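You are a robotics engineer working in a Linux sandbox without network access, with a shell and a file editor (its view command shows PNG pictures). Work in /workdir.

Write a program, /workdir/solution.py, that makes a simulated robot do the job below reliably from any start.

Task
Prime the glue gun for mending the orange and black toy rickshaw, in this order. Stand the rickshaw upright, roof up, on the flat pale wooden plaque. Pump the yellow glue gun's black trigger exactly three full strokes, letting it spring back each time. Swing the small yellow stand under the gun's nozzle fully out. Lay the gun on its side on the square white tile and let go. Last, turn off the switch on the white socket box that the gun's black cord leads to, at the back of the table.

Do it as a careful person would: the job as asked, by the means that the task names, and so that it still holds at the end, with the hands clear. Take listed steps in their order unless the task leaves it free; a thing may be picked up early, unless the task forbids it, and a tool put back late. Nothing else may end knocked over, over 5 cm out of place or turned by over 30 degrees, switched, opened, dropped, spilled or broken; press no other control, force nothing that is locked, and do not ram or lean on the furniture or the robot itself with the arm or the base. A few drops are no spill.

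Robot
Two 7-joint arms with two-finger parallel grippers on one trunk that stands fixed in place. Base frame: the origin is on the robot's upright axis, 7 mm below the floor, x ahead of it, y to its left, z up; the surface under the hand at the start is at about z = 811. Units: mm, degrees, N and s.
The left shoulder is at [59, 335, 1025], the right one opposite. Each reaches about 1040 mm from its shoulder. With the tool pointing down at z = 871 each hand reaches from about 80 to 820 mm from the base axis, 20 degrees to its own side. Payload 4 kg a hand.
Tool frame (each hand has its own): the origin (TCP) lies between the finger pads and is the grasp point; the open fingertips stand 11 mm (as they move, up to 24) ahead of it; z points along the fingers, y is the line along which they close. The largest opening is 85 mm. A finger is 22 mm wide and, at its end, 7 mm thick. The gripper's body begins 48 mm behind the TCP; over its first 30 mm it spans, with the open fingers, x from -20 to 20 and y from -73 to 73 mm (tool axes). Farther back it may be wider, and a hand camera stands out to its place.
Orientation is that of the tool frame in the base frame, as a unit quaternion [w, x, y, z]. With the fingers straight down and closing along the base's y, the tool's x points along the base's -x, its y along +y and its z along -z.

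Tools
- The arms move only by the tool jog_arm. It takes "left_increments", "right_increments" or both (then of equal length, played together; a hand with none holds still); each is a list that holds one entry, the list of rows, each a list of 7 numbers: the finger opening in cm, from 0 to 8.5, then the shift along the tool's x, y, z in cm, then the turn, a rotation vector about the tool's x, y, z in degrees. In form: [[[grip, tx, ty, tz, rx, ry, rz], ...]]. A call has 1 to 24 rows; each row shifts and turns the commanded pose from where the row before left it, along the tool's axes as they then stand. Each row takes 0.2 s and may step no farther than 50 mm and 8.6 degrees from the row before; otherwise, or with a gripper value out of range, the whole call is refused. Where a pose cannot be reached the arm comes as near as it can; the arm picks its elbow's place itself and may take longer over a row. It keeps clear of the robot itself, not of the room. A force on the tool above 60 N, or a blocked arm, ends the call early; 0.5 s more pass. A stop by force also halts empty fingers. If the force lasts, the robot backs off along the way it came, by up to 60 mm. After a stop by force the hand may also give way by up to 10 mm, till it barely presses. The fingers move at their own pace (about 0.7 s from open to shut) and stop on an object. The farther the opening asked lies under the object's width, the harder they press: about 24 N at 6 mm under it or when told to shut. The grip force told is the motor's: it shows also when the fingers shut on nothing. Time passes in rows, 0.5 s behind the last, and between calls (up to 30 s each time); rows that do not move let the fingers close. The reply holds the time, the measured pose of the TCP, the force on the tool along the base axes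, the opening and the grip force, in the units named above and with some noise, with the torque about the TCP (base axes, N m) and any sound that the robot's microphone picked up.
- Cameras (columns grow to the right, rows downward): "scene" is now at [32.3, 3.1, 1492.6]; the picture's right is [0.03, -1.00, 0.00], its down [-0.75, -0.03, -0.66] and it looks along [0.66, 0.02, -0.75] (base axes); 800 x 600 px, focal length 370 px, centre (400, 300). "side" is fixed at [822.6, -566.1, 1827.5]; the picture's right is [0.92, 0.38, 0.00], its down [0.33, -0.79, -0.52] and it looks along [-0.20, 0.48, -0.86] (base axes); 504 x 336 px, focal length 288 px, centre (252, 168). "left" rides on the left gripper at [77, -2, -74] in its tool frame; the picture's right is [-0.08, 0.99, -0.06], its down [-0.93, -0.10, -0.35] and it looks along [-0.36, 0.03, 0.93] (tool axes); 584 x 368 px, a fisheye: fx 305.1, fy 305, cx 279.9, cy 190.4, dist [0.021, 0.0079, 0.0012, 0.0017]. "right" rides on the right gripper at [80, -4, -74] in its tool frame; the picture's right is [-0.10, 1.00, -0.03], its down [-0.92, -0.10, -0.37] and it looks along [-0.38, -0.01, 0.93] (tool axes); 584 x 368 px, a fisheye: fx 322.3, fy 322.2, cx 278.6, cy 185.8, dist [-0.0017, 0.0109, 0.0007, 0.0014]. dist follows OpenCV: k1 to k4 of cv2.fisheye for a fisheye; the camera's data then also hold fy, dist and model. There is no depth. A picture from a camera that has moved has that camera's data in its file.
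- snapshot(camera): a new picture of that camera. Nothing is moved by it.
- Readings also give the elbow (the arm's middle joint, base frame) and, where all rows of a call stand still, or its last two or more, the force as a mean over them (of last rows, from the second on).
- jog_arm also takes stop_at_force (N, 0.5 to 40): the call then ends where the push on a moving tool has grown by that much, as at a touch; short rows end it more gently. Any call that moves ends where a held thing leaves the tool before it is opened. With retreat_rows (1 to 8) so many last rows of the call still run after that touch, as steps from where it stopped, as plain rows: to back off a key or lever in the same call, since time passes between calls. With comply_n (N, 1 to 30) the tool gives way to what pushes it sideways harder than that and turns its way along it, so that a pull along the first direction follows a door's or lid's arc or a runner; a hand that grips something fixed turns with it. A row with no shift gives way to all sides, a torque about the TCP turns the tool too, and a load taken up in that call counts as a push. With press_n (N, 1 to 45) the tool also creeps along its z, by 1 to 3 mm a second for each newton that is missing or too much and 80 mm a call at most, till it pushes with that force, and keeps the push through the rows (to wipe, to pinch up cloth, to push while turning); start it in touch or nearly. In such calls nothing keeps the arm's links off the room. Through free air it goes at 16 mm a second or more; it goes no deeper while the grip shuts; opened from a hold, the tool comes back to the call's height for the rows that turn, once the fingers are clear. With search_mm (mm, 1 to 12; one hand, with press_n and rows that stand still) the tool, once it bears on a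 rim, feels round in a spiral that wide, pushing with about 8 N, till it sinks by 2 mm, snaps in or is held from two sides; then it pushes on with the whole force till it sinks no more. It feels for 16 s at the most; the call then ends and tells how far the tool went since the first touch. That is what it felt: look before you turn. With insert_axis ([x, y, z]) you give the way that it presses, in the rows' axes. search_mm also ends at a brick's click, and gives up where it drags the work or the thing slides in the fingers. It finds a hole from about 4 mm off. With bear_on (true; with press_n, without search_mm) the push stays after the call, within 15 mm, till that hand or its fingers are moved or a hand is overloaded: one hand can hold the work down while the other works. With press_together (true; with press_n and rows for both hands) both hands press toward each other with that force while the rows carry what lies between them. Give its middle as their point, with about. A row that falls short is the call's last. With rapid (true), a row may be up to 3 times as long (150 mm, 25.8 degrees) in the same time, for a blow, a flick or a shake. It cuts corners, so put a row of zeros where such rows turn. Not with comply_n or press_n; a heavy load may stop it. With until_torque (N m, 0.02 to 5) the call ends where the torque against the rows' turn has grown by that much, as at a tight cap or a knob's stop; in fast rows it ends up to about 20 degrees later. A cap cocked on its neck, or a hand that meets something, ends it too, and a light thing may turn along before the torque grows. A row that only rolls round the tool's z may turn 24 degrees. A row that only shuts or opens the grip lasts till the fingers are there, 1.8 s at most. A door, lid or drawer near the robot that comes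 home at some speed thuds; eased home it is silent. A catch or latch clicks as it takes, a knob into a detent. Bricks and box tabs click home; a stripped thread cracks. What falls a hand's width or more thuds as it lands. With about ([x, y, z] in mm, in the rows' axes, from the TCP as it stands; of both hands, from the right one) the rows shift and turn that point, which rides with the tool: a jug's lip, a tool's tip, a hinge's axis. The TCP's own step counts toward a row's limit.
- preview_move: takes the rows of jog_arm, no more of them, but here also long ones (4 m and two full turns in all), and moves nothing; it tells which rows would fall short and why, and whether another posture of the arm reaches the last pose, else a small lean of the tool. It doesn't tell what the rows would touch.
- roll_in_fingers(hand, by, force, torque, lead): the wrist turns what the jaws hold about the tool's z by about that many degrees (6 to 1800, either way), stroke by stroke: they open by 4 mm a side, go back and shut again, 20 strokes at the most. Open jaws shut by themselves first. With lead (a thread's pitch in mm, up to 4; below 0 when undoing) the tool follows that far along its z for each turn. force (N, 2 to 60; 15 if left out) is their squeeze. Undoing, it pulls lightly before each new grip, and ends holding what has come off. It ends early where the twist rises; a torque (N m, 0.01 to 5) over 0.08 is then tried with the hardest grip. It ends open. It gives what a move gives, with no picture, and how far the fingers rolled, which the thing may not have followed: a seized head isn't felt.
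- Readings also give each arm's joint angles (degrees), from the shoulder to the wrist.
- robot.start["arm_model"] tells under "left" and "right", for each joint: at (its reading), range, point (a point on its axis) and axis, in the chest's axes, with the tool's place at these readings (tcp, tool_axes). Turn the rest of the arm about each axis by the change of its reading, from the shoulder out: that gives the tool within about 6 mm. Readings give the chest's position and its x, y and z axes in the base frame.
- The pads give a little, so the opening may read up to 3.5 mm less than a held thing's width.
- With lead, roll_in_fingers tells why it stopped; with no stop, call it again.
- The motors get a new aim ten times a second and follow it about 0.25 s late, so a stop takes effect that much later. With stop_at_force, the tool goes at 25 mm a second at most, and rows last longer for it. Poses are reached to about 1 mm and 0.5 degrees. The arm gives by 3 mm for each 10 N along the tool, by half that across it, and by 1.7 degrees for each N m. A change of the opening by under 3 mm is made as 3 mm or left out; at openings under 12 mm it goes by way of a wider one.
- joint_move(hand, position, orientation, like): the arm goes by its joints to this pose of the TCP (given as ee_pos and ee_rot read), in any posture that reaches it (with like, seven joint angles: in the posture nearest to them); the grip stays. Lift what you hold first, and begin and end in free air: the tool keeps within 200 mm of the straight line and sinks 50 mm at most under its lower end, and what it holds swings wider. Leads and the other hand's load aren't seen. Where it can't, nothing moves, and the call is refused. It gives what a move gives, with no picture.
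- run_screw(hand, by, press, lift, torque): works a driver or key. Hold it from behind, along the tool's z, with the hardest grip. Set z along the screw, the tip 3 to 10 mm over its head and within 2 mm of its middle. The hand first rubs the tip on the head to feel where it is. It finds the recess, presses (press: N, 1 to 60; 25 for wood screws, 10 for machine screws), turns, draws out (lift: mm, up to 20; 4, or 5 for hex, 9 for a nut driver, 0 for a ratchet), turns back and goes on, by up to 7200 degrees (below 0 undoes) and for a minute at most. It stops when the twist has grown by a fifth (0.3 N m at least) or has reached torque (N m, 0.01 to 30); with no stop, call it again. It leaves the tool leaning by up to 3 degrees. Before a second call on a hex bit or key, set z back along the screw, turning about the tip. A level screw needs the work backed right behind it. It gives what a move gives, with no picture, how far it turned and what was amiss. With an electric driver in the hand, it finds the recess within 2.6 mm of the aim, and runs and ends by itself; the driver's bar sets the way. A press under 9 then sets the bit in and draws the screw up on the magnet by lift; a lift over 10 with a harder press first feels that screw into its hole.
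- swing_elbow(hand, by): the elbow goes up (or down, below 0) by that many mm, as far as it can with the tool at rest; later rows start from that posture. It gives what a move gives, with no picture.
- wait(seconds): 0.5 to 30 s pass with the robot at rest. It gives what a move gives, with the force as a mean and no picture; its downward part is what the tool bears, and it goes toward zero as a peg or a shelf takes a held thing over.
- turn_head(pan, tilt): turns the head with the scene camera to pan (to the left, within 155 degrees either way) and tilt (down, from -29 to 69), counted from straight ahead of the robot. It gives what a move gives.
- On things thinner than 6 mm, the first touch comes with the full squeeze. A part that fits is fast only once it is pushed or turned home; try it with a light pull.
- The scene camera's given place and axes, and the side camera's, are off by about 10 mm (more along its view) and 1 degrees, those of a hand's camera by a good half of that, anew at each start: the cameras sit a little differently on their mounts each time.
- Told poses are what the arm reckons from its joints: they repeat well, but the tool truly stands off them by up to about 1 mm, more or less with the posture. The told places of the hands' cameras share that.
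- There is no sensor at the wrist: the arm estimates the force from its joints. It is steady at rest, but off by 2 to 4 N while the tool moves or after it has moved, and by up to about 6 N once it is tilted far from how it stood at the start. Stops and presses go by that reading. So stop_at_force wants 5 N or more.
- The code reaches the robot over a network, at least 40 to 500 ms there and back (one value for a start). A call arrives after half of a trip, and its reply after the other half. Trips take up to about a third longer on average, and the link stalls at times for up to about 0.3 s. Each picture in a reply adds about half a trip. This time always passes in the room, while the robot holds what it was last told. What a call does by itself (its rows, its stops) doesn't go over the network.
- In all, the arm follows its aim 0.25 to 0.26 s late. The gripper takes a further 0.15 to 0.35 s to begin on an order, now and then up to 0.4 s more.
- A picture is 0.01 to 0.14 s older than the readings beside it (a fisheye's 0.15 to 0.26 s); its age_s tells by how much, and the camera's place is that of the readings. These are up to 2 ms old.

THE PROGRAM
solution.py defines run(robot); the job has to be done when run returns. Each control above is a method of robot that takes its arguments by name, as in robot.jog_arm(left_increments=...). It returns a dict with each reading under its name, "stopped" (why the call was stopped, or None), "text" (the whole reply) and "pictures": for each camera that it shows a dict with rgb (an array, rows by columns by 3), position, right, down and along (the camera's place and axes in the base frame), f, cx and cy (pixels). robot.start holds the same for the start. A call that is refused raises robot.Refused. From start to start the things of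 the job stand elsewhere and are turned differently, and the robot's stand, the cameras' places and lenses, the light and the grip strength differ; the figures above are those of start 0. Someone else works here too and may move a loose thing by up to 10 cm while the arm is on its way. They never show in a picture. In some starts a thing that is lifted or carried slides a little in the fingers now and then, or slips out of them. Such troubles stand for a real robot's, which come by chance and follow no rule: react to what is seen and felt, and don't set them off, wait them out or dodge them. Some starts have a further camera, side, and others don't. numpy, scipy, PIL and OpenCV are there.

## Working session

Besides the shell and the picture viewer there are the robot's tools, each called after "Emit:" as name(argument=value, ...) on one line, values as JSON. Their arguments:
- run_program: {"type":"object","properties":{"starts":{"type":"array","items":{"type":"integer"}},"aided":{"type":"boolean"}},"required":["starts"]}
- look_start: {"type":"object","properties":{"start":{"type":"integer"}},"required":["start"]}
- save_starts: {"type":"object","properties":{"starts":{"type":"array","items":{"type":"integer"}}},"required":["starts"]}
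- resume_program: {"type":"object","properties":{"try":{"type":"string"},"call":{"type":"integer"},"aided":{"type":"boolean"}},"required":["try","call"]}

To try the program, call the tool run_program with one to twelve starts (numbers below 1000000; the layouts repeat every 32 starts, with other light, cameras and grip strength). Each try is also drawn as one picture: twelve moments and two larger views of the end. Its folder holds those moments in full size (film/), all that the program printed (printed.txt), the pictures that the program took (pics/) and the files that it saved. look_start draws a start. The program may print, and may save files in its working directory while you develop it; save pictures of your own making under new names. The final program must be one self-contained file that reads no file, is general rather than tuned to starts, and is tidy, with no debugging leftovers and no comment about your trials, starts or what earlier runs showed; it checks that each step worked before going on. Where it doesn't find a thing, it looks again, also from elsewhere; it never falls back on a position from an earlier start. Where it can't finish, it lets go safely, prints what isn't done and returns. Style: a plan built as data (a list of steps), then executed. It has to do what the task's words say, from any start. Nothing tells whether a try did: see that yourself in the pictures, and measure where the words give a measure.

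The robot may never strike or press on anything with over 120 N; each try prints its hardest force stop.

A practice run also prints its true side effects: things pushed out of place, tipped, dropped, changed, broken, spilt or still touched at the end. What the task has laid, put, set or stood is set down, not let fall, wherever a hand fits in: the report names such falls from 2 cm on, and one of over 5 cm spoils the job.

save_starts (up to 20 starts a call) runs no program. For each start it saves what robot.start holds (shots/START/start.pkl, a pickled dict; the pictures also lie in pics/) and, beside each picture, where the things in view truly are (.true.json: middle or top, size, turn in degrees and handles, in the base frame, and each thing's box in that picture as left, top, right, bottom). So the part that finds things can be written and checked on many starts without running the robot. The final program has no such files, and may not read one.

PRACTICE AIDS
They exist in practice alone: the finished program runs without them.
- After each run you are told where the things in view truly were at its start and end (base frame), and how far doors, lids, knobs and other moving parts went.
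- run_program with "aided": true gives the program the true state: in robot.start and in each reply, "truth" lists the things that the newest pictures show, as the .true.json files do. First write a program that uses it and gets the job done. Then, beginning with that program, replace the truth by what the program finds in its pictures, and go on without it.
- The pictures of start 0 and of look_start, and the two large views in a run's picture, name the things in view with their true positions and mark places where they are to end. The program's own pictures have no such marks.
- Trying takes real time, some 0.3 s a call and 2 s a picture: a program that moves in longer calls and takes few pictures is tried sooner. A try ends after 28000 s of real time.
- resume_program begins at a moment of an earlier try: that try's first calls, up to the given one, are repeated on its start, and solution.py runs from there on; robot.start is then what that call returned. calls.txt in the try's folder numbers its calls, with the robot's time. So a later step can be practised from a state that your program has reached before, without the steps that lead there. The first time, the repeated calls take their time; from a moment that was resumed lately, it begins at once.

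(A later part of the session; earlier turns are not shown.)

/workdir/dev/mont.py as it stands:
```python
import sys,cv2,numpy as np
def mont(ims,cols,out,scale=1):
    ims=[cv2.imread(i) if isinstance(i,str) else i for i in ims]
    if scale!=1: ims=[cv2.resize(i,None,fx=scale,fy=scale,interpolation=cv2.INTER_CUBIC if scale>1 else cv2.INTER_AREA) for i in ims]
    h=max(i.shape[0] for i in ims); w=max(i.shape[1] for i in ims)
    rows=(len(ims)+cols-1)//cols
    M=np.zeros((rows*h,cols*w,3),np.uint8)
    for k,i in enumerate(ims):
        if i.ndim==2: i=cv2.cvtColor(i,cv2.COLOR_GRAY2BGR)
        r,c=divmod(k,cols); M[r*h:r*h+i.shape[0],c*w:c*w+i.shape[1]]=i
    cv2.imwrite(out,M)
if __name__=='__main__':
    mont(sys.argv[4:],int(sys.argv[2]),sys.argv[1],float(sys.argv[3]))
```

```bash
cd /workdir; cat dev/p4_job.py
```

```text
# ---------------------------------------------------------------- where the hands go

HOVER = 130        # the hand looks from this far before it goes in
CLEARANCE = 14     # of a carried thing over what it is to be set on
TRIGGER_SPAN = 76.5  # from the back of the handle to the front of the released trigger
TRIGGER_TRAVEL = 15
HELD_YAW = -85     # of the held gun: the nozzle points to the free hand


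def rickshaw_grasp(arm, toy):
    """Across the hood, leaning along the toy as far as the reach asks for; None if that is not enough."""
    choices = []
    for heading, pitch, swivel, roll in product((0, 180), range(0, 56, 5), (0, -12, 12), (0, -8, 8)):
        along = 10 if heading and pitch > 25 else -22
        grasp = Pose(toy.at([along, 0, 16]), rot_z(swivel) @ toy.R @ rot([roll, 0, 0]) @ tool_axes(heading, pitch, heading))
        choices.append((pitch / 10 + abs(swivel) / 3 + abs(roll) / 2 + heading / 180, grasp, grasp))
    return arm.easiest(choices)


def barrel_grasp(arm, gun):
    grasps = {pitch: Pose(gun.at([18, -52, 12]), gun.R @ tool_axes(0, pitch, 0)) for pitch in range(0, 46, 3)}
    return arm.easiest((pitch, grasp, grasp) for pitch, grasp in grasps.items())


def handle_grasp(arm, gun):
    grasp = Pose(gun.at([-61.5, 6, 0]), gun.R @ tool_axes(-73)).backed(14)
    return arm.easiest([(0, grasp, grasp)])


def trigger_grasp(arm, gun):
    """One finger behind the handle and one in front of the trigger."""
    grasp = Pose(gun.at([-40, -14, 0]), gun.R @ tool_axes(-90)).backed(6)
    return arm.easiest([(0, grasp, grasp)])


def stand_push(gun, angle):
    """Shut fingers against the end of the stand when it points at that angle, leaning away from the other hand."""
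    tips = gun.at(STAND_PIVOT) + gun.R @ rot_z(angle) @ [21 * gun.k + 11, -11, -8]
    return Pose(tips, gun.R @ tool_axes(angle, 20, 180)).backed(fingertip(0))


def rocker_push(arm, socket):
    """The lower edge of the shut fingers on the OFF end of the rocker."""
    choices = []
    for lean in range(40, 62, 3):
        axes = tool_axes(socket.yaw, lean, socket.yaw)
        push = Pose(socket.at([-14.5, 0, 12]) - axes @ [-11, 0, fingertip(0)], axes)
        choices.append((lean, push, push))
    return arm.easiest(choices)


def tilt(pose):
    return between(pose.R[:, 2], UP)


def require(value, complaint):
    if not value:
        raise Trouble(complaint)
    return value


# ---------------------------------------------------------------- the job

class Job:
    def __init__(self, robot):
        self.body = Body(robot)
        self.hand, self.helper = self.body.left, self.body.right
        self.table = None   # a place on the table top, with the size factor of the things
        self.places = {}    # where each thing was last known to be
        self.held = None    # the thing in the hand
        self.bench = None   # a free place on the table, behind the gun's saucer
        self.strokes = 0

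    # -------- seeing

    def survey(self):
        """Find the gun, then measure the cameras and the table from views around it."""
        for overview in self.body.overviews():
            zones = (Pose(np.array([700.0, 50.0, 780.0]), np.eye(3), k) for k in (0.95, 0.83, 1.08))
            gun = next(filter(None, (locate([overview], GUN, zone, 550, 0.08) for zone in zones)), None)
            if gun:
                break
        require(gun, "the glue gun is not in sight")
        middle = overview.eye + (gun.at([0, 100, -GUN.rest]) - overview.eye) * 0.93 / gun.k
        self.body.headroom = middle[2] + 170
        views, anchors = [overview], []
        for arm in self.body.arms:
            views += [arm.view(middle + [0, 50 * side, 0], 310 if side else 280, 75 * side, 15 if side else 35)
                      for side in (arm.sign, 0, -arm.sign)]
            anchors += finger_anchor(views[-3:], arm.pose)
            arm.park()
        level = calibrate(views, middle, anchors)
        self.body.headroom = level + 170
        zone = Pose(at_height(middle, level), np.eye(3), 0.93 * (overview.eye[2] - level) / (overview.eye[2] - middle[2]))
        gun = require(locate(views, GUN, zone, 300, 0.05), "the views of the glue gun do not agree")
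        self.table = replace(zone, k=gun.k)
        self.places[GUN] = gun
        self.bench = at_height(gun.at([-150, -20, 0]), level)
        note("SURVEY guess", middle[2], "level", level, "k", gun.k, off_truth(GUN, gun), self.body.mounts)  # DEV

    def all_in_sight(self):
        return all(self.seek(shape) for shape in (RICKSHAW, PLAQUE, TILE))

    def sweep(self, shape):
        """Views in which to search for a thing, with the middle and half width of what they cover."""
        for view in self.body.overviews():
            yield view, self.table.p, 750
        spots = [self.bench + offset for offset in ([-130, -80, 0], [0, 350, 0], [330, -450, 0], [-130, 200, 0], [330, 400, 0])]
        for spot in ([self.places[shape].p] if shape in self.places else []) + spots:
            arm = self.body.nearer_arm(spot)
            yield arm.view(spot, 450), spot, 350
            arm.park()

    def seek(self, shape):
        """Search the whole table for a thing."""
        for view, middle, half in self.sweep(shape):
            pose = locate([view], shape, replace(self.table, p=at_height(middle, self.table.p[2])), half)
            if pose:
                self.places[shape] = pose
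                note("SEEK", shape.name, off_truth(shape, pose))  # DEV
                return pose
        raise Trouble(f"the {shape.name} is not in sight")

    def follow(self, shape, views, under=None):
        """Find a thing again in new views, at or near its last place; None if it is not there."""
        if under:
            views = [copy(view) for view in views]
            for view in views:
                view.hide([self.places[under].at(part) for parts in under.layers.values() for part in parts])
        last = self.places[shape]
        pose, agreement = fit(views, shape, last, slack=(8, 8) if shape is self.held else None)
        note("FOLLOW", shape.name, agreement, off_truth(shape, pose))  # DEV
        if agreement < 0.72:
            found = locate(views, shape, replace(self.table, p=at_height(last.p, self.table.p[2])), 260)
            pose = found or (pose if agreement > 0.55 else None)
            note("  ->", pose and off_truth(shape, pose))  # DEV
        if pose:
            self.places[shape] = pose
        return pose

    def glance(self):
        return [self.hand.look(), self.body.look("scene")]

    # -------- handling

    def reach_for(self, shape, grasp_of, opening):
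        """Bring the open fingers round a thing, following it if it is moved meanwhile."""
        for _ in range(6):
            aim = require(grasp_of(self.hand, self.places[shape]), f"the {shape.name} is out of reach")
            self.hand.travel(self.hand.within_reach(aim.backed(HOVER)), opening)
            pose = self.follow(shape, self.glance())
            if not pose:
                self.seek(shape)
                continue
            grasp = require(grasp_of(self.hand, pose), f"the {shape.name} is out of reach")
            if length(grasp.p - aim.p) > 25 or length(rotvec(aim.R.T @ grasp.R)) > 20:
                continue
            self.hand.move(grasp.backed(50), step=25)
            if not self.stayed(shape, pose):
                continue
            if not self.hand.feel(grasp, 9) or length(self.hand.pose.p - grasp.p) < 4:
                return grasp
            self.hand.back_off(60)
        raise Trouble(f"the fingers did not get round the {shape.name}")

    def stayed(self, shape, pose):
        now = self.follow(shape, [self.hand.look()])
        return now is not None and length((now.p - pose.p)[:2]) < 4 and abs(wrap(now.yaw - pose.yaw)) < 4

    def pick_up(self, shape, grasp_of, width):
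        width *= self.table.k
        self.reach_for(shape, grasp_of, width + 22)
        self.hand.set_grip(width - 16, 3)
        self.held, self.width, self.taken_from = shape, width, self.places[shape]
        require(abs(self.hand.width - width) < 9, f"the fingers missed the {shape.name}")

    def hand_for(self, goal):
        """The hand's pose that puts the held thing at the goal."""
        return self.hand.pose.carried(self.places[self.held], goal)

    def carry(self, *goals):
        start = self.hand.pose
        try:
            self.hand.move(*[self.hand_for(goal) for goal in goals], step=18, turn=6)
        finally:
            self.places[self.held] = self.places[self.held].carried(start, self.hand.pose)
        require(self.has_hold(), f"the {self.held.name} slipped out of the fingers")

    def has_hold(self):
        return self.held is not None and self.hand.width > self.width - 12

    def set_down(self, level):
        """Lower the held thing till it bears on what is at that level, and let go."""
        start = self.hand.pose
        drop = self.held.lowest(self.places[self.held]) - level
        if self.has_hold() and not self.hand.feel(start.shifted(-max(0, drop - 6) * UP), 8):
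            self.hand.feel(start.shifted(-(drop + 4) * UP), 6, step=1.2)
        self.places[self.held] = self.places[self.held].carried(start, self.hand.pose)
        self.held = None
        self.hand.set_grip(self.width + 20)
        self.hand.back_off(HOVER)

    def put_on(self, support, goal_on):
        """Carry the held thing over a support, looking again till it is right above its goal, and set it down."""
        views = self.glance()
        for _ in range(5):
            pose = require(self.follow(self.held, views), f"the {self.held.name} is not seen in the hand")
            base = require(self.follow(support, views, under=self.held), f"the {support.name} is not in sight")
            top = base.at([0, 0, support.rest])
            goal = goal_on(replace(base, p=top)).shifted(CLEARANCE * UP)
            if length((goal.p - pose.p)[:2]) < 5 and length(rotvec(pose.R.T @ goal.R)) < 10:
                return self.set_down(top[2])
            self.carry(replace(pose, p=at_height(pose.p, max(pose.p[2], goal.p[2]))), goal)
            views = self.glance()
        raise Trouble(f"the {self.held.name} does not come to rest over the {support.name}")

    def let_go(self):
        """Free both hands safely, whatever they were doing."""
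        for arm in (self.helper, self.hand):
            with suppress(Trouble):
                if arm is self.hand and self.held:
                    self.set_down(self.table.p[2])
                elif arm.pose.p[2] < self.body.headroom - 60:
                    arm.set_grip(arm.width + 20 if arm is self.hand else arm.grip)
                    arm.back_off(80)
                if arm is self.helper:
                    arm.park()

    # -------- the rickshaw

    def stand_rickshaw(self):
        self.pick_up(RICKSHAW, rickshaw_grasp, 52)
        self.carry(self.places[RICKSHAW].shifted((2 * PLAQUE.rest + CLEARANCE) * UP))
        self.put_on(PLAQUE, self.rickshaw_goal)

    def rickshaw_goal(self, top):
        goals = [RICKSHAW.resting(top.p, top.yaw + turn, top.p[2], top.k) for turn in range(0, 360, 15)]
        choices = [(abs(wrap(goal.yaw - top.yaw, 180)) / 15 + abs(wrap(goal.yaw - self.places[RICKSHAW].yaw)) / 45,
                    self.hand_for(goal), goal) for goal in goals]
        return require(self.hand.easiest(choices), "the plaque is out of reach")

    def rickshaw_stands(self):
        views = self.glance()
        toy, plaque = self.follow(RICKSHAW, views), self.follow(PLAQUE, views, under=RICKSHAW)
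        return bool(toy and plaque) and tilt(toy) < 15 and length((toy.p - plaque.p)[:2]) < 18

    # -------- the trigger

    def pump_trigger(self):
        if not trigger_grasp(self.hand, self.places[GUN]):
            self.fetch_gun()
        k = self.table.k
        opening = min(WIDE_OPEN, TRIGGER_SPAN * k + 9)
        self.reach_for(GUN, trigger_grasp, opening)
        while self.strokes < 3:
            self.stroke(opening, (TRIGGER_SPAN - TRIGGER_TRAVEL) * k)
        self.hand.back_off(HOVER)

    def fetch_gun(self):
        """Lay the gun down nearer, where the hand can come at the trigger from above."""
        self.pick_up(GUN, barrel_grasp, 45)
        gun = self.places[GUN]
        choices = []
        for back, side in product(range(100, 300, 10), range(-40, 130, 20)):
            goal = GUN.resting(gun.at([-back, side, 0]), gun.yaw, self.table.p[2], gun.k)
            rim = goal.at(np.concatenate(GUN.layers["yellow"]))
            crowding = sum(max(0, 100 - np.linalg.norm(rim - self.places[other].p, axis=1).min()) for other in (TILE, PLAQUE))
            grasp = trigger_grasp(self.hand, goal.shifted(15 * gun.R[:, 0]))
            if grasp:
                choices.append((np.hypot(back, side) + 3 * crowding, grasp, goal))
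        goal = require(self.hand.easiest(choices), "there is no place for the glue gun within reach")
        self.carry(gun.shifted(18 * UP), gun.shifted(18 * UP - 80 * toward(gun.yaw)), goal.shifted(CLEARANCE * UP))
        self.set_down(self.table.p[2])

    def stroke(self, opening, pressed):
        """Squeeze and release. The hand shifts as the jaws move, so that the rear finger stays where it is."""
        rest = require(trigger_grasp(self.hand, self.places[GUN]), "the glue gun is out of reach")
        shift = rest.R[:, 1] * TRIGGER_TRAVEL * self.table.k / 2
        rise = fingertip(pressed) - fingertip(opening)
        self.hand.play([rest.shifted(along * shift).backed(up * rise)
                        for along, up in ((0.1, 0.2), (0.4, 0.7), (0.8, 1), (1, 1))], grip=0)
        for _ in range(6):
            width = self.hand.width
            self.body.call("wait", seconds=1.5)
            if width - self.hand.width < 0.3 and self.hand.width < pressed + 3:
                break
        full = -8 < self.hand.width - pressed < 3
        self.strokes += full
        note("STROKE", self.strokes, self.hand.width / self.table.k, self.hand.reading("grip_force"), self.hand.reading("ft_force"))  # DEV
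        self.hand.play([rest.shifted(along * shift).backed(up * rise)
                        for along, up in ((0.9, 1), (0.5, 1), (0, 0.6), (0, 0))], grip=opening)
        require(full, "the trigger did not go all the way in")
        for _ in range(4):
            self.body.call("wait", seconds=1.5)
            view = self.hand.look()
            if trigger_is_out(view, require(self.follow(GUN, [view]), "the glue gun is gone from the fingers")):
                return
        raise Trouble("the trigger did not spring back")

    def trigger_pumped(self):
        return self.strokes == 3

    # -------- the stand

    def hold_gun(self):
        if self.held is not GUN:
            self.pick_up(GUN, handle_grasp, 38)
            self.carry(self.places[GUN].shifted(22 * UP))

    def swing_stand(self):
        self.hold_gun()
        gun = self.places[GUN]
        middle = np.array([-19, -37, 0])
        over_bench = self.bench + 40 * UP
        self.carry(*[Pose(over_bench - gun.k * rot_z(yaw) @ middle, rot_z(yaw), gun.k) for yaw in (gun.yaw, HELD_YAW)])
        self.helper.travel(stand_push(self.places[GUN], 35).backed(110), 0)
        angle = self.see_stand()
        gun = self.places[GUN]
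        self.helper.move(stand_push(gun, angle - 22).backed(35))
        require(not self.helper.feel(stand_push(gun, angle - 22), 9), "the fingers met something beside the stand")
        self.helper.play([stand_push(gun, a) for a in np.linspace(angle - 18, STAND_OUT - 1, 24)], stop_at_force=35)
        end = self.helper.pose
        self.helper.move(end.shifted(6 * end.R[:, 1]), end.shifted(6 * end.R[:, 1]).backed(110), step=20)

    def see_stand(self):
        views = [self.helper.look(), self.hand.look()]
        require(self.has_hold(), "the glue gun slipped out of the fingers")
        gun = require(self.follow(GUN, views), "the glue gun is not seen in the hand")
        note("STAND", stand_angle(views[0], gun))  # DEV
        return require(stand_angle(views[0], gun), "the stand is not in sight")

    def stand_is_out(self):
        return self.see_stand() > STAND_OUT - 9

    # -------- the tile

    def lay_gun(self):
        self.helper.park()
        self.hold_gun()
        self.put_on(TILE, self.gun_goal)

    def gun_goal(self, top):
        goals = {turn: Pose(top.p - top.k * rot_z(HELD_YAW + turn) @ [-15, -24, -16], rot_z(HELD_YAW + turn), top.k)
                 for turn in range(0, 91, 15)}
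        return require(self.hand.easiest((turn, self.hand_for(goal), goal) for turn, goal in goals.items()),
                       "the tile is out of reach")

    def gun_lies(self):
        views = self.glance()
        gun, tile = self.follow(GUN, views), self.follow(TILE, views, under=GUN)
        return bool(gun and tile) and tilt(gun) < 15 and length((gun.at([-15, -24, 0]) - tile.p)[:2]) < 18

    # -------- the switch

    def turn_off(self):
        arm = self.body.nearer_arm(self.seek(SOCKET).p)
        socket = self.see_socket(arm, (420, 280, 190))
        push = require(rocker_push(arm, socket), "the switch is out of reach")
        sight = unit(socket.R @ [0.45, 0, -1])
        arm.move(push.shifted(-60 * sight), grip=0)
        arm.set_grip(0)
        arm.move(push.shifted(-14 * sight), step=15)
        arm.feel(push.shifted(8 * sight), 6, step=1.2)
        if "click" not in self.body.readings["text"]:
            arm.feel(arm.pose.shifted(socket.R @ [-7, 0, -14]), 40, step=1.5)
        arm.move(arm.pose.shifted(-60 * sight), step=20)

    def see_socket(self, arm, distances):
        views = []
        for distance in distances:
            views.insert(0, arm.view(self.places[SOCKET].at([0, 30, 0]), distance, lean=40))
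            socket, agreement = fit_switch(views[:2], self.places[SOCKET])
            note("SOCKET", agreement, off_truth(SOCKET, socket))  # DEV
            require(agreement > 0.55, "the switch is not where it seemed to be")
            self.places[SOCKET] = socket
        return socket

    def lamp_is_dark(self):
        socket = self.places[SOCKET]
        view = self.body.nearer_arm(socket.p).view(socket.at([0, 30, 0]), 220, lean=40)
        lit, dark = (fit_switch([view], socket, state)[1] for state in (True, False))
        note("LAMP", lit, dark)  # DEV
        return dark > max(lit, 0.4)


# ---------------------------------------------------------------- the plan

@dataclass
class Step:
    name: str
    act: Callable
    check: Callable
    tries: int


PLAN = [
    Step("find the things on the table", Job.survey, Job.all_in_sight, 2),
    Step("stand the rickshaw on the plaque", Job.stand_rickshaw, Job.rickshaw_stands, 6),
    Step("pump the trigger three full strokes", Job.pump_trigger, Job.trigger_pumped, 5),
    Step("swing the stand fully out", Job.swing_stand, Job.stand_is_out, 6),
    Step("lay the glue gun on the tile", Job.lay_gun, Job.gun_lies, 6),
    Step("turn off the switch on the socket box", Job.turn_off, Job.lamp_is_dark, 4),
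]


def carry_out(job, step):
    for _ in range(step.tries):
        note("=====", step.name)  # DEV
        try:
            step.act(job)
            if step.check(job):
                return True
            print(f"{step.name}: the check failed")
        except Trouble as trouble:
            print(f"{step.name}: {trouble}")
            note("TROUBLE", trouble)  # DEV
            job.let_go()
    return False


def run(robot):
    job = Job(robot)
    remaining = list(PLAN)
    try:
        while remaining and carry_out(job, remaining[0]):
            remaining.pop(0)
    finally:
        job.let_go()
        for arm in job.body.arms:
            with suppress(Trouble):
                arm.park()
        print("Not done: " + "; ".join(step.name for step in remaining) if remaining else "All steps done.")
```

```bash
cd /workdir; cat dev/p1_geom.py; cat dev/devnotes.py; cat dev/build.py; cat dev/lg.sh
```

```text
"""Prime the glue gun: rickshaw on the plaque, three trigger strokes, stand out, gun on the tile, socket off.

Lengths are in mm and angles in degrees. Shapes are given at a nominal size; the size
of the things at hand is measured in the pictures.
"""
from contextlib import suppress
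from copy import copy
from dataclasses import dataclass, replace
from functools import cached_property
from itertools import product
from typing import Callable

import cv2
import numpy as np
from scipy import ndimage
from scipy.optimize import least_squares, minimize
from scipy.spatial.transform import Rotation

UP = np.array([0.0, 0.0, 1.0])
FINGERS_DOWN = np.diag([1.0, -1.0, -1.0])
PAPER = 1.0  # most features of the table top lie on the newspaper, this far above it


class Trouble(Exception):
    """A step could not be done."""


# ---------------------------------------------------------------- geometry

def rot(vector):
    return Rotation.from_rotvec(vector, degrees=True).as_matrix()


def rotvec(matrix):
    return Rotation.from_matrix(matrix).as_rotvec(degrees=True)


def rot_z(angle):
    return rot([0, 0, angle])


def unit(v):
    v = np.asarray(v, float)
    return v / np.maximum(np.linalg.norm(v, axis=-1, keepdims=True), 1e-9)


def length(v):
    return float(np.linalg.norm(v))


def wrap(angle, period=360):
    return (angle + period / 2) % period - period / 2


def azimuth(v):
    return float(np.degrees(np.arctan2(v[1], v[0])))


def toward(angle):
    return np.array([np.cos(np.radians(angle)), np.sin(np.radians(angle)), 0.0])


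def between(a, b):
    return float(np.degrees(np.arccos(np.clip(unit(a) @ unit(b), -1, 1))))


def at_height(point, z):
    return np.array([point[0], point[1], z], float)


@dataclass
class Pose:
    """Place p, axes R and size factor k of a thing or a tool."""
    p: np.ndarray
    R: np.ndarray
    k: float = 1.0

    @property
    def yaw(self):
        return azimuth(self.R[:, 0])

    def at(self, local):
        return self.p + self.k * np.asarray(local, float) @ self.R.T

    def local(self, points):
        return (np.asarray(points, float) - self.p) @ self.R / self.k

    def shifted(self, by):
        return replace(self, p=self.p + by)

    def backed(self, by):
        return self.shifted(-by * self.R[:, 2])

    def carried(self, old, new):
        """Where this pose goes when it rides along from the pose old to the pose new."""
        turn = new.R @ old.R.T
        return replace(self, p=new.p + turn @ (self.p - old.p), R=turn @ self.R)


# ---------------------------------------------------------------- cameras

class View:
    """A picture with its camera model. The mount (shift and turn) is shared by all views of a camera."""

    def __init__(self, camera, picture, mount):
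        self.camera = camera
        self.picture = picture
        self.mount = mount
        self.rgb = np.ascontiguousarray(picture["rgb"], dtype=np.uint8)
        self.told = Pose(np.array(picture["position"], float),
                         Rotation.from_matrix(np.column_stack([picture[a] for a in ("right", "down", "along")])).as_matrix())
        self.focal = np.array([picture["f"], picture.get("fy", picture["f"])], float)
        self.centre = np.array([picture["cx"], picture["cy"]], float)
        self.fisheye = picture.get("model") == "fisheye"
        self.dist = np.array(picture["dist"], float) if self.fisheye else None
        self.hidden = np.zeros(self.rgb.shape[:2], bool)

    def showing(self, rgb):
        return View(self.camera, {**self.picture, "rgb": rgb}, self.mount)

    @cached_property
    def colours(self):
        return colour_maps(self.rgb)

    @property
    def eye(self):
        return self.told.at(self.mount[:3])

    @property
    def axes(self):
        return self.told.R @ rot(self.mount[3:])

    def _bend(self, angle):
        return np.polyval([*self.dist[3::-1], 1.0], angle * angle)

    def project(self, points):
        local = (np.asarray(points, float) - self.eye) @ self.axes
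        if self.fisheye:
            radius = np.hypot(local[..., 0], local[..., 1]) + 1e-9
            angle = np.arctan2(radius, local[..., 2])
            gain = angle * self._bend(np.minimum(angle, 1.3)) / radius
        else:
            gain = 1 / np.maximum(local[..., 2], 1.0)
        return self.centre + self.focal * local[..., :2] * gain[..., None]

    def hide(self, parts):
        """Mark what lies behind these convex parts as not in view."""
        cover = self.hidden.astype(np.uint8)
        for part in parts:
            if ((part - self.eye) @ self.axes[:, 2]).min() > 10:
                cv2.fillConvexPoly(cover, cv2.convexHull(self.project(part).astype(np.int32)), 1)
        self.hidden = cover > 0

    def sample(self, image, points):
        """The image's values where the points appear, and whether they are in plain view."""
        pixels = self.project(points).astype(np.float32)
        flat = pixels.reshape(-1, pixels.shape[-2], 2)
        values = cv2.remap(image, flat, None, cv2.INTER_LINEAR, borderMode=cv2.BORDER_REPLICATE)
        seen = cv2.remap((~self.hidden).astype(np.uint8), flat, None, cv2.INTER_NEAREST)
        return values.reshape(pixels.shape[:-1] + image.shape[2:]), seen.reshape(pixels.shape[:-1]) > 0


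def level_grid(middle, half, step):
    """Points of a level square; rows run along y and columns along x."""
    ticks = np.arange(-half, half + step / 2, step)
    x, y = np.meshgrid(ticks, ticks)
    return middle + np.stack([x, y, np.zeros_like(x)], -1)


def crossing(eye_a, rays_a, eye_b, rays_b):
    """Where pairs of rays pass each other, and by how much they miss."""
    normal = np.cross(rays_a, rays_b)
    square = np.maximum((normal * normal).sum(-1), 1e-9)
    base = eye_b - eye_a
    depth = (np.cross(base, rays_b) * normal).sum(-1) / square
    return eye_a + depth[..., None] * rays_a, (base * normal).sum(-1) / np.sqrt(square)


def landmarks(view, middle):
    """Bearings and descriptors of features, found in the picture redrawn as from straight above."""
    step = float(np.clip(0.8 * length(view.eye - middle) / view.focal[0], 0.7, 1.6))
    half = 380
    grey, seen = view.sample(cv2.cvtColor(view.rgb, cv2.COLOR_RGB2GRAY), level_grid(middle, half, step))
    grey = cv2.createCLAHE(2.0, (4, 4)).apply(grey)
    mask = cv2.erode(seen.astype(np.uint8), np.ones((13, 13), np.uint8))
    spots, descriptors = cv2.SIFT_create(1500, contrastThreshold=0.025).detectAndCompute(grey, mask)
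    if len(spots) < 8:
        return None
    points = middle + np.array([[s.pt[0] * step - half, s.pt[1] * step - half, 0] for s in spots])
    return unit((points - view.eye) @ view.axes), descriptors, np.array([s.angle for s in spots])


def match_landmarks(views, middle):
    """Pairs of sightings of one feature: the two view numbers and the two bearings of each."""
    marks = [landmarks(view, middle) for view in views]
    found = []
    for i, j in zip(*np.triu_indices(len(views), 1)):
        if marks[i] is None or marks[j] is None:
            continue
        pairs = [(m.queryIdx, m.trainIdx) for m, n in cv2.BFMatcher().knnMatch(marks[i][1], marks[j][1], 2)
                 if m.distance < 0.75 * n.distance]
        if len(pairs) < 5:
            continue
        a, b = np.array(pairs).T
        points, miss = crossing(views[i].eye, marks[i][0][a] @ views[i].axes.T,
                                views[j].eye, marks[j][0][b] @ views[j].axes.T)
        good = (abs(wrap(marks[i][2][a] - marks[j][2][b])) < 20) & (abs(miss) < 40) & (abs(points[:, 2] - middle[2]) < 200)
        found += [(i, j, marks[i][0][m], marks[j][0][n]) for m, n in np.array(pairs)[good][::1 + good.sum() // 120]]
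    if len(found) < 60:
        raise Trouble("too little detail in the pictures to find the table")
    return [np.array(column) for column in zip(*found)]


def calibrate(views, middle, anchors):
    """Adjust the camera mounts till all views agree, and return the height of the table top.

    An anchor is a view, a known point, and the place where that view shows the point to be.
    """
    first, second, bearing_a, bearing_b = match_landmarks(views, middle)
    anchors = [(views.index(view), point, (shown - view.eye) @ view.axes) for view, point, shown in anchors]
    names = sorted({view.camera for view in views})
    owner = [names.index(view.camera) for view in views]
    spread = np.array([[8, 8, 18, 0.8, 0.8, 0.8] if name == "scene" else [4, 4, 10, 0.5, 0.5, 0.5] for name in names]
                      + [[0.4, 0.4, 0.4, 0.06, 0.06, 0.06]] * len(views))
    places = np.array([view.told.p for view in views])
    axes = np.array([view.told.R for view in views])

    def cameras(x):
        change = x[1:].reshape(-1, 6) * spread
        change = change[owner] + change[len(names):]
        return places + np.einsum("nij,nj->ni", axes, change[:, :3]), axes @ rot(change[:, 3:])

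    def sightings(eyes, turned):
        """For each pair of rays: its miss in units of the noise, its height, and the noise of that height."""
        rays_a = np.einsum("nij,nj->ni", turned[first], bearing_a)
        rays_b = np.einsum("nij,nj->ni", turned[second], bearing_b)
        points, miss = crossing(eyes[first], rays_a, eyes[second], rays_b)
        noise = np.linalg.norm(np.hstack([points - eyes[first], points - eyes[second]]), axis=1) / 700
        return miss / noise, points[:, 2], noise * np.hypot(2, 1 / (np.linalg.norm(rays_a - rays_b, axis=1) + 1e-3))

    def residuals(x, tolerance, on_table):
        eyes, turned = cameras(x)
        miss, heights, noise = sightings(eyes, turned)
        errors = np.concatenate([miss, ((heights - x[0]) / noise)[on_table]]) / tolerance
        return np.concatenate([0.5 * np.sign(errors) * np.sqrt(np.log1p(errors ** 2)), x[1:],
                               [(x[0] - FIXED[0]) * 5 if FIXED and len(on_table) else 0],  # DEV
                               *(((point - eyes[i]) @ turned[i] - shown) / 0.6 for i, point, shown in anchors)])

    x = np.zeros(1 + spread.size)
    for tolerance in (8, 2):
        x = least_squares(residuals, x, args=(tolerance, []), max_nfev=12).x
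    for _ in range(2):
        miss, heights, _ = sightings(*cameras(x))
        sound = heights[abs(miss) < 2]
        x[0] = sound[np.argmax((abs(sound[:, None] - sound[::3]) < 2).sum(1))]
        on_table = (abs(heights - x[0]) < 5) & (abs(miss) < 2)
        x = least_squares(residuals, x, args=(1, on_table), max_nfev=12).x
    for view, number in zip(views, owner):
        view.mount[:] = x[1:].reshape(-1, 6)[number] * spread[number]
    note("calibrate", len(first), on_table.sum(), np.bincount(np.r_[first, second]), np.median(abs(miss)))  # DEV
    return float(x[0]) - PAPER
FIXED = []  # DEV


import pickle as _pickle
np.set_printoptions(precision=1, suppress=True, linewidth=200)
_D = {"t": 0, "truth": {}, "n": 0}
_NAMES = {"glue gun": "glue gun", "rickshaw": "toy rickshaw", "plaque": "wooden plaque", "tile": "ceramic tile"}
def note(*a):
    with open("log.txt", "a") as f:
        print(f"{_D['t']:6.1f}", *[round(float(x), 2) if isinstance(x, (float, np.floating)) else x for x in a], file=f)
def note_reply(r):
    _D["t"] = r.get("time", _D["t"]) or _D["t"]
    for t in r.get("truth") or []:
        old = _D["truth"].get(t["name"])
        if old and t["name"] in _NAMES.values() and length(np.array(old["centre"]) - t["centre"]) > 4:
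            note("      TRUE", t["name"], t["centre"], t.get("yaw"), t.get("tilt"))
        if old and "now" in t and abs(old["now"] - t["now"]) > 0.5: note("      TRUE", t["name"], t["now"])
        _D["truth"][t["name"]] = t
    for l in (r.get("text") or "").split("\n"):
        if l.startswith("heard"): note("     ", l)
def note_move(arm, goal, stopped):
    p = arm.pose; h, l = heading_and_lean(p.R)
    note("  mv", arm.side[0], p.p.round(), "h", round(h), "l", round(length(l)), "err", round(length(p.p - goal.p), 1), round(length(rotvec(p.R.T @ goal.R)), 1),
         "F", arm.reading("ft_force"), "w", arm.width, float(arm.reading("grip_force")), "q", [round(x) for x in arm.reading("joint angles")[[3, 5, 6]]], stopped or "")
def note_view(body, view):
    view.n = _D["n"]; _D["n"] += 1
    with open("views.pkl", "ab") as f:
        _pickle.dump(dict(camera=view.camera, mount=view.mount.copy(), hidden=np.packbits(view.hidden), t=_D["t"], truth={k: v for k, v in _D["truth"].items() if "gun" in k or "socket" in k or k in _NAMES.values()}), f)
    note("  view", view.n, view.camera)
def off_truth(shape, pose):
    T = _D["truth"]
    out = f"{pose.p} yaw {pose.yaw:.1f} tilt {between(pose.R[:, 2], UP):.1f}"
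    try:
        if shape is SOCKET:
            t = T["socket switch"]; return out + f" ERR {pose.p - t['pivot'] + 2 * UP} {wrap(pose.yaw - azimuth(t['axis']) + 90):.1f}"
        t = T[_NAMES[shape.name]]
        out += f" ERR {pose.p - t['centre']} {wrap(pose.yaw - t['yaw'], shape.period):.1f}"
        if shape is GUN: out += f" {between(pose.R[:, 2], T['glue gun stand']['axis']):.1f} k {pose.k * 223 / t['size'][0]:.3f}"
    except KeyError:
        pass
    return out
import glob,sys
final='final' in sys.argv
src=''.join(open(f).read() for f in sorted(glob.glob('/workdir/dev/p[0-9]_*.py')))
if final: src=''.join(l for l in src.splitlines(True) if not l.rstrip().endswith('# DEV'))
else:
    src+=open('/workdir/dev/devnotes.py').read()
    for extra in sys.argv[1:]: src+='\n'+open(extra).read()
compile(src,'solution.py','exec')
open('/workdir/solution.py','w').write(src); print('built','final' if final else 'dev',len(src.splitlines()),'lines')
#!/bin/bash
# compact log: no moves and views
for d in "$@"; do echo "## $d"; grep -v -e ' view ' -e ' mv ' -e 'TRUE toy r' -e 'TRUE glue gun \[' /workdir/runs/$d/log.txt | sed 's/ {.*//; s/  */ /g' | cut -c1-150; done
```

```bash
cd /workdir; cat dev/p2_vision.py; cat dev/devlib.py
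```

```text
# ---------------------------------------------------------------- colours

def ramp(value, zero, one):
    return np.clip((value - zero) / (one - zero), 0, 1)


def colour_maps(rgb):
    """For each colour, how well each pixel (0 to 1) fits it, after white balance."""
    image = cv2.GaussianBlur(rgb.astype(np.float32), (0, 0), 0.6) + 1
    value = image.max(2)
    glare = 12 * ramp(image[..., 0], 235, 252)  # where red is clipped, warm colours drift toward yellow
    pale = image.min(2) > 0.68 * value
    image /= np.median(image[pale & (value >= np.percentile(value[pale], 65))], axis=0) if pale.any() else 255
    hue, saturation, value = cv2.split(cv2.cvtColor(image, cv2.COLOR_RGB2HSV))
    vivid = ramp(saturation * value, 0.12, 0.3)
    yellow = ramp(hue, 31, 39) * ramp(hue, 72, 62) * ramp(saturation, 0.3, 0.65) * vivid
    orange = ramp(hue, 12, 20) * ramp(hue - glare, 54, 44) * ramp(saturation, 0.3, 0.7) * vivid
    wood = ramp(hue, 15, 25) * ramp(hue - glare, 65, 52) * ramp(saturation, 0.1, 0.2) * ramp(saturation, 0.72, 0.55)
    black = ramp(value, 0.5, 0.2)
    return {
        "yellow": yellow,
        "orange": orange,
        "black": black,
        "dark": 1.5 * (1 - value),
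        "toy": np.maximum(orange, black),
        "wood": wood * ramp(value, 0.35, 0.6),
        "white": ramp(saturation, 0.26, 0.17) * ramp(value, 0.5, 0.7),
        "plain": ramp(saturation, 0.45, 0.3) * ramp(value, 0.25, 0.4),
        "log": np.log(image + 0.05),
    }


# ---------------------------------------------------------------- shapes

def loft(squareness, *sections):
    """A convex body through rounded sections, each given as x, least y, most y, least z, most z."""
    angle = np.linspace(0, 2 * np.pi, 16, endpoint=False)
    ring = np.column_stack([np.cos(angle), np.sin(angle)])
    ring = (np.sign(ring) * abs(ring).round(9) ** (2 / squareness) + 1) / 2
    return np.array([[x, y0 + u * (y1 - y0), z0 + v * (z1 - z0)] for x, y0, y1, z0, z1 in sections for u, v in ring])


def box(xs, ys, zs):
    return np.array([[x, y, z] for x in xs for y in ys for z in zs], float)


@dataclass(eq=False)
class Shape:
    """A thing as convex parts of given colours. The first colour is the one it is searched by."""
    name: str
    layers: dict
    rest: float           # height of its origin above what it lies on
    face: float           # height above its origin at which it shows best from above
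    period: float = 360   # turn after which it looks the same
    roll: float = 0       # how it leans at rest
    slack: tuple = (1, 0.2)  # how far its height and tilt may be from those at rest

    def resting(self, place, yaw, level, k):
        return Pose(at_height(place, level + self.rest * k), rot_z(yaw) @ rot([self.roll, 0, 0]), k)

    def lowest(self, pose):
        return min(pose.at(part)[:, 2].min() for parts in self.layers.values() for part in parts)


# x runs toward the nozzle, y down the handle, z out of the side that lies up
GUN = Shape("glue gun", {"yellow": [
    loft(3, (-86, -67, -47, -5, 5), (-83, -71.5, -40.5, -12, 12), (-70, -75.5, -30, -16.5, 16.5),
         (-20, -75, -26.5, -15.5, 15.5), (20, -74, -30, -15.5, 15.5), (70, -71.5, -37.5, -14, 14),
         (87.5, -67, -50, -8.5, 8.5), (92.5, -64, -50, -6, 6)),
    loft(3, (-34, -75, -25.5, -13, 13), (-15, -75, -35, -13, 13))[:, [1, 0, 2]],
    loft(3, (-15, -75, -35, -13, 13), (55, -95, -58, -12, 12), (61, -94.5, -61, -8, 8))[:, [1, 0, 2]],
]}, rest=20, face=3, slack=(8, 8))

RICKSHAW_HOOD = [
    loft(4, (-44.5, -24.5, 24.5, 19.5, 25), (-38, -26, 26, 19, 29), (-10, -26.5, 26.5, 19.5, 31),
         (20, -26, 26, 19, 30), (38.5, -23.5, 23.5, 19, 28)),
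    loft(12, (-46, -23.5, 23.5, 2, 22), (-16, -23.5, 23.5, 10.5, 25)),
    loft(12, (36, -24, 24, 3.5, 24.5), (47.5, -20, 20, 0.5, 7)),
]
RICKSHAW_BODY = loft(8, (-48.5, -25, 25, -28.5, -1), (-10, -26, 26, -30.5, 0), (30.5, -24.5, 24.5, -29.5, 0),
                     (45.5, -16, 16, -20.5, 5))
RICKSHAW = Shape("rickshaw", {"orange": RICKSHAW_HOOD, "toy": [np.concatenate([*RICKSHAW_HOOD, RICKSHAW_BODY])]},
                 rest=31.5, face=21, roll=-5, slack=(6, 3))

PLAQUE = Shape("plaque", {"wood": [loft(12, (-6.5, -74, 74, -53, 53), (6.5, -74, 74, -53, 53))[:, [1, 2, 0]]]},
               rest=6.5, face=3, period=180)
TILE = Shape("tile", {"white": [box((-53, 53), (-53, 53), (2.5, 3.5))]}, rest=3.5, face=3, period=90)

# the origin is on the face plate, in the middle of the rocker; x runs toward ON and y toward the plug
SOCKET = Shape("socket box", {"black": [box((-17, 17), (65, 100), (0, 24))]}, rest=48, face=0)

# in the tool frame: the pads of the wide open fingers and the links behind them
FINGERS = Shape("fingers", {"dark": [part * [1, side, 1] for side in (1, -1) for part in (
    box((-9.3, 9.6), (41.9, 50), (-29, 9.3)),
    np.concatenate([box((-7.5, 7.5), (46, 49.7), [2]), box((-7.5, 7.5), (46, 51.6), (-29, -3))]))]}, rest=0, face=0)


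# ---------------------------------------------------------------- fitting shapes to pictures

def outline(eye, pose, parts, spacing=3.0):
    """Points along the rim of the parts as the eye sees them, with outward normals, in the pose's frame."""
    eye = pose.local(eye)
    along = unit(-eye)
    right = unit(np.cross(along, np.eye(3)[np.argmin(abs(along))]))
    axes = np.column_stack([right, np.cross(along, right), along])

    def flatten(points):
        seen = (points - eye) @ axes
        return (seen[:, :2] / np.maximum(seen[:, 2:], 1.0) * length(eye)).astype(np.float32)

    rims = [part[cv2.convexHull(flatten(part), returnPoints=False)[:, 0]] for part in parts]
    walls = [unit(np.cross(np.roll(rim, -1, 0) - rim, rim - eye)) for rim in rims]
    points, normals = [], []
    for rim, wall in zip(rims, walls):
        edges = np.roll(rim, -1, 0) - rim
        ends = np.cumsum(np.linalg.norm(edges, axis=1))
        marks = np.arange(spacing / 2, ends[-1], spacing)
        edge = np.searchsorted(ends, marks)
        spots = rim[edge] + edges[edge] - unit(edges[edge]) * (ends[edge] - marks)[:, None]
        free = np.ones(len(spots), bool)
        for other in walls:
            if other is not wall:
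                free &= ((spots - eye) @ other.T).max(1) > 0.5
        points.append(spots[free])
        normals.append(wall[edge][free])
    return np.concatenate(points), np.concatenate(normals)


def edge_offsets(view, colour, points, normals, span):
    """How far along each normal the picture shows the edge, how clearly, and whether the place is in view."""
    pixel = np.linalg.norm(points - view.eye, axis=1).mean() / view.focal[0]
    steps = np.arange(-span - 4 * pixel, span + 4 * pixel, pixel / 3)
    line = points[:, None] + normals[:, None] * steps[:, None]
    profile, seen = view.sample(view.colours["log" if colour == "white" else colour], line)
    slope = -ndimage.gaussian_filter1d(profile, 3, axis=1, order=1) * 10
    drop = np.minimum(edge_strength(slope), 1.5) if colour == "white" else slope
    seen = ndimage.minimum_filter1d(seen, 13, axis=1)
    best = np.argmax(drop * seen / (1 + (steps / (span + pixel)) ** 2), axis=1)
    rows = np.arange(len(points))
    clear = ramp(drop[rows, best], 0.12, 0.4) * seen[rows, best] * (abs(steps[best]) < span + 3 * pixel)
    return steps[best], clear, seen[:, len(steps) // 2], pixel


def edge_strength(slope):
    """The step in log colour as one number; a change of tint counts more than one of brightness."""
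    grey = slope.mean(-1)
    return np.hypot(3 * grey, 14 * np.linalg.norm(slope - grey[..., None], axis=-1))


def find_edges(views, shape, pose, span):
    """For all rim points in view: the point on the shape, the edge seen, its normal, its clearness, a pixel's size."""
    found = []
    for view in views:
        for colour, parts in shape.layers.items():
            local, normals = outline(view.eye, pose, parts)
            points, normals = pose.at(local), normals @ pose.R.T
            offsets, clear, seen, pixel = edge_offsets(view, colour, points, normals, span)
            table = np.column_stack([local, points + normals * offsets[:, None], normals, clear,
                                     np.full(len(local), max(pixel, 0.6)), np.full(len(local), 1 / len(local))])
            found.append(table[seen])
    table = np.concatenate(found)
    return table[:, :3], table[:, 3:6], table[:, 6:9], table[:, 9], table[:, 10], table[:, 11].sum() / len(shape.layers)


def fit(views, shape, guess, slack=None, size_slack=0.0, spans=(14, 9, 5, 3, 2)):
    """The pose near the guess that puts the shape's rim on the edges seen, and the share of the rim that agrees."""
    rise, tilt = slack or shape.slack
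    spread = np.array([spans[0], spans[0], rise, tilt, tilt, spans[0], size_slack])

    def posed(x):
        change = x * spread
        return Pose(guess.p + change[:3], rot(change[3:6]) @ guess.R, guess.k * (1 + change[6]))

    def residuals(x, local, edges, normals, clear, pixel, tolerance):
        errors = ((posed(x).at(local) - edges) * normals).sum(1) / tolerance
        return np.concatenate([0.4 * clear * tolerance / pixel * np.sign(errors) * np.sqrt(np.log1p(errors ** 2)), x])

    x = np.zeros(7)
    for span in spans:
        local, edges, normals, clear, pixel, in_view = find_edges(views, shape, posed(x), span)
        if in_view < 0.25:
            return guess, 0.0
        x = least_squares(residuals, x, args=(local, edges, normals, clear, pixel, np.maximum(pixel, span / 3)),
                          max_nfev=8).x
    agrees = (clear > 0.5) & (abs(((posed(x).at(local) - edges) * normals).sum(1)) < 1.2 + pixel)
    return posed(x), float(np.average(agrees, weights=1 / pixel))


# ---------------------------------------------------------------- searching pictures

CELL = 3.0  # step of the grids that are searched


def footprint(shape):
    """The shape's first colour as seen from above, on a grid centred on its origin."""
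    parts = next(iter(shape.layers.values()))
    half = int(max(abs(part[:, :2]).max() for part in parts) / CELL) + 6
    mask = np.zeros((2 * half + 1, 2 * half + 1), np.uint8)
    for part in parts:
        cv2.fillConvexPoly(mask, cv2.convexHull(np.round(part[:, :2] / CELL + half).astype(np.int32)), 1)
    return mask


def colour_likeness(view, shape, points):
    """High where the shape's colour fills its footprint and ends around it."""
    colour, seen = view.sample(view.colours[next(iter(shape.layers))], points)
    inside = footprint(shape)
    around = cv2.dilate(inside, np.ones((9, 9), np.uint8)) - inside
    return cv2.filter2D(colour * seen, -1, inside / inside.sum() - around / around.sum())


def tile_likeness(view, shape, points):
    """High where four straight edges of the tile's length enclose plain white."""
    log, seen = view.sample(view.colours["log"], points)
    white = view.sample(view.colours["white"], points)[0]
    half = round(shape.layers["white"][0].max() / CELL)
    blur = max(1.0, length(view.eye - points.mean((0, 1))) / view.focal[0] / CELL)
    sides, busy = [], 0
    for axis in (0, 1):
        slope = ndimage.gaussian_filter1d(log, blur, axis=axis, order=1) * 3.3 * blur
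        busy = busy + np.minimum(edge_strength(slope), 1)
        slope /= np.maximum(edge_strength(slope), 1)[..., None]
        halves = ndimage.maximum_filter1d(edge_strength(ndimage.uniform_filter1d(slope, half, axis=1 - axis)), 3, axis)
        line = np.minimum(np.roll(halves, half // 2, 1 - axis), np.roll(halves, -(half // 2), 1 - axis)) * seen
        sides += [np.roll(line, half, axis), np.roll(line, -half, axis)]
    plain = ndimage.uniform_filter(white * seen * ramp(busy, 1.2, 0.4), 2 * half - 5)
    return np.prod(np.array(sides) + 0.02, axis=0) ** 0.25 * plain ** 2


def search(view, shape, likeness, zone, half, count=6):
    """The likeliest resting poses of a shape, with their scores, within half of the zone's place on the table."""
    grid = level_grid(np.array([0, 0, shape.rest + shape.face]), half / zone.k, CELL)
    peaks = []
    for yaw in np.arange(0, shape.period, min(10, shape.period / 24)):
        points = replace(zone, R=rot_z(yaw)).at(grid)
        score = likeness(view, shape, points)
        rows, columns = np.nonzero((score == ndimage.maximum_filter(score, 15)) & (score > 0.05))
        peaks += [(float(score[r, c]), shape.resting(points[r, c], yaw, zone.p[2], zone.k)) for r, c in zip(rows, columns)]
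    best = []
    for score, pose in sorted(peaks, key=lambda peak: -peak[0]):
        if len(best) < count and all(length(pose.p - other.p) > 35 or abs(wrap(pose.yaw - other.yaw, shape.period)) > 100
                                     for _, other in best):
            best.append((score, pose))
    return best


# ---------------------------------------------------------------- the switch

def plate_marks(lit):
    """Shades of the face plate round the rocker, a cell to the mm: the seam, the two words and the lamp."""
    x, y = np.moveaxis(level_grid(np.zeros(3), 40, 1)[..., :2], -1, 0)
    shade = np.zeros(x.shape, np.float32)
    shade[abs(y - 36.5) < 1] = -1
    shade[(abs(x - 30.5) < 4) & (abs(y) < 8.5)] = -0.5
    shade[(abs(x + 30.5) < 4) & (abs(y) < 11.5)] = -0.5
    shade[np.hypot(x, y + 28.7) < 4] = 0.6 if lit else -0.4
    return shade


def detail(image, blur):
    return cv2.GaussianBlur(image, (0, 0), blur) - cv2.GaussianBlur(image, (0, 0), 4 * blur)


def socket_likeness(view, shape, points):
    """High where a black plug sits beside a white plate with the switch's marks."""
    plug = ndimage.maximum_filter(colour_likeness(view, shape, points + 12 * UP), 5)
    red, seen = view.sample(view.colours["log"][..., 0].copy(), points)
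    white = ndimage.uniform_filter(view.sample(view.colours["plain"], points)[0] * seen, round(60 / CELL))
    marks = detail(plate_marks(True), CELL)[1::round(CELL), 1::round(CELL)]
    match = np.pad(cv2.matchTemplate(np.clip(detail(red, 1), -0.08, 0.08), marks, cv2.TM_CCOEFF_NORMED), len(marks) // 2)
    return np.sqrt(np.maximum(plug, 0) * np.maximum(match, 0)) * white


def fit_switch(views, guess, lit=True):
    """The pose of the socket box that puts the plate's marks on those seen, and how well they agree."""
    grid = level_grid(np.zeros(3), 40, 1)
    reds = [view.colours["log"][..., 0].copy() for view in views]

    def posed(x):
        return replace(guess, p=guess.p + x[:3], R=rot_z(x[3]) @ guess.R)

    def mismatch(x, marks, blur):
        agreement = [unit(detail(view.sample(red, posed(x).at(grid))[0], blur).ravel()) @ marks
                     for view, red in zip(views, reds)]
        return (x[2] / 60) ** 2 - np.mean(agreement)

    x = np.zeros(4)
    for blur in (3.0, 1.5):
        best = minimize(mismatch, x, args=(unit(detail(plate_marks(lit), blur).ravel()), blur), method="Nelder-Mead",
                        options={"initial_simplex": x + blur * np.eye(5, 4), "xatol": 0.1, "fatol": 1e-3})
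        x = best.x
    return posed(x), -float(best.fun)


# ---------------------------------------------------------------- finding things

def locate(views, shape, zone, half, size_slack=0.0):
    """Search one view after the other for a thing that all of them bear out; None if there is none."""
    likeness = {TILE: tile_likeness, SOCKET: socket_likeness}.get(shape, colour_likeness)
    for view in views:
        rated = []
        for score, guess in search(view, shape, likeness, zone, half):
            if shape is SOCKET:
                pose, agreement = fit_switch(views, guess)
                merit = 2.5 * score * agreement * fit(views, shape, pose, spans=(5, 3))[1]
            else:
                pose, agreement = fit(views, shape, guess, size_slack=size_slack)
                merit = score * agreement ** 2
            rated.append((merit, pose))
        merit, pose = max(rated, key=lambda entry: entry[0], default=(0, None))
        note("locate", shape.name, view.camera, [round(entry[0], 2) for entry in rated])  # DEV
        if merit > 0.42:
            return pose
    return None


def finger_anchor(views, hand):
    """Ties a hand's camera to its open fingers, which stand out in the mean of its views. The hand is that of the last."""
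    mean = views[-1].showing(np.mean([view.rgb for view in views], axis=0))
    shown, agreement = max((fit([mean], FINGERS, hand.shifted(depth * mean.axes[:, 2]), slack=(10, 0.3), spans=(9, 5, 3, 1.5, 1, 0.7))
                            for depth in (0, -10, 10)), key=lambda result: result[1])
    note("anchor", hand.local(shown.p), agreement)  # DEV
    return [(views[-1], hand.p, shown.p)] if agreement > 0.55 else []


STAND_PIVOT = np.array([60, -38.5, 0])
STAND_OUT = 140  # direction in the gun's frame of the stand when it is fully out


def stand_angle(view, gun):
    """The direction in which the stand points in the gun's frame; None if it is not seen."""
    angles = np.arange(20.0, 175.0)
    spokes = STAND_PIVOT + np.array([[radius * toward(a) for radius in range(22, 30)] for a in angles])
    yellow, seen = view.sample(view.colours["yellow"], gun.at(spokes))
    band = ndimage.uniform_filter1d((yellow * seen).mean(1), 13)
    contrast = band[16:-16] - np.maximum(band[:-32], band[32:])
    return float(angles[16 + np.argmax(contrast)]) if contrast.max() > 0.25 else None


def trigger_is_out(view, gun):
    """Whether the trigger fills the place where its front lies when it has sprung back."""
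    black, seen = view.sample(view.colours["black"], gun.at(box((-12, -10), (-18, -14, -10), [4])))
    return not seen.any() or black[seen].mean() > 0.4
import sys,glob,pickle,time,os
sys.path.insert(0,'/workdir/dev')
import numpy as np, cv2
np.set_printoptions(precision=1,suppress=True,linewidth=170)
from mont import mont
from cam import grid
VERB=[False]
def note(*a):
    if VERB[0]: print('   ',*a)
for f in sorted(glob.glob('/workdir/dev/p[0-9]_*.py')): exec(compile(open(f).read(),f,'exec'))
def survey(d,cal=True):
    D=pickle.load(open(d+'/shots.pkl','rb'))
    M={c:np.zeros(6) for c in('left','right','scene','side')}
    tz=None
    if cal: M,tz=pickle.load(open(d+'/cal.pkl','rb'))
    V=[]
    for s in D['shots']:
        v=View(s['cam'],s,M[s['cam']]); v.tag=s['tag']; v.hand=s['hand']; v.width=s['width']; V.append(v)
    return V,D['truth'],M,tz
def true_gun(T):
    g=T['glue gun']; ex=unit(-np.array(T['glue gun trigger']['axis'])); ez=np.array(T['glue gun stand']['axis']); ez=unit(ez-ex*(ex@ez))
    return Pose(np.array(g['centre']),np.c_[ex,np.cross(ez,ex),ez],g['size'][0]/223)
def rectv(v,P,xr,yr,res,z=0,g=True,step=10):
    xs=np.arange(xr[0],xr[1],1/res); ys=np.arange(yr[1],yr[0],-1/res); X,Y=np.meshgrid(xs,ys)
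    im,seen=v.sample(v.rgb,P.at(np.stack([X,Y,X*0+z],-1))); im=im[...,::-1].copy(); im[~seen]//=2
    return grid(im,xr,yr,res,step) if g else im
def tipz_(w): return 11+np.sqrt(57.15**2-(w/2-4.9)**2)-43.04
def gripper_(w):
    t=tipz_(w); h=w/2; out=[]
    for s in(1,-1):
        out.append(np.r_[box((-13,13),(h-2,h+9),[t+1]),box((-15,15),(h-2,h+24),[t-45])]*[1,s,1])
        out.append(np.r_[box((-20,20),(h-4,h+32),[t-40]),box((-22,22),(0,max(45,h+34)),[-70])]*[1,s,1])
    return out
def mask(v):
    if v.hand is None: return
    H=Pose(*v.hand); m=np.zeros(v.hidden.shape,np.uint8)
    for part in gripper_(v.width): cv2.fillConvexPoly(m,cv2.convexHull(v.project(H.at(part)).astype(np.int32)),1)
    v.hidden=m>0
NAMES={'glue gun':'glue gun','rickshaw':'toy rickshaw','plaque':'wooden plaque','tile':'ceramic tile'}
```

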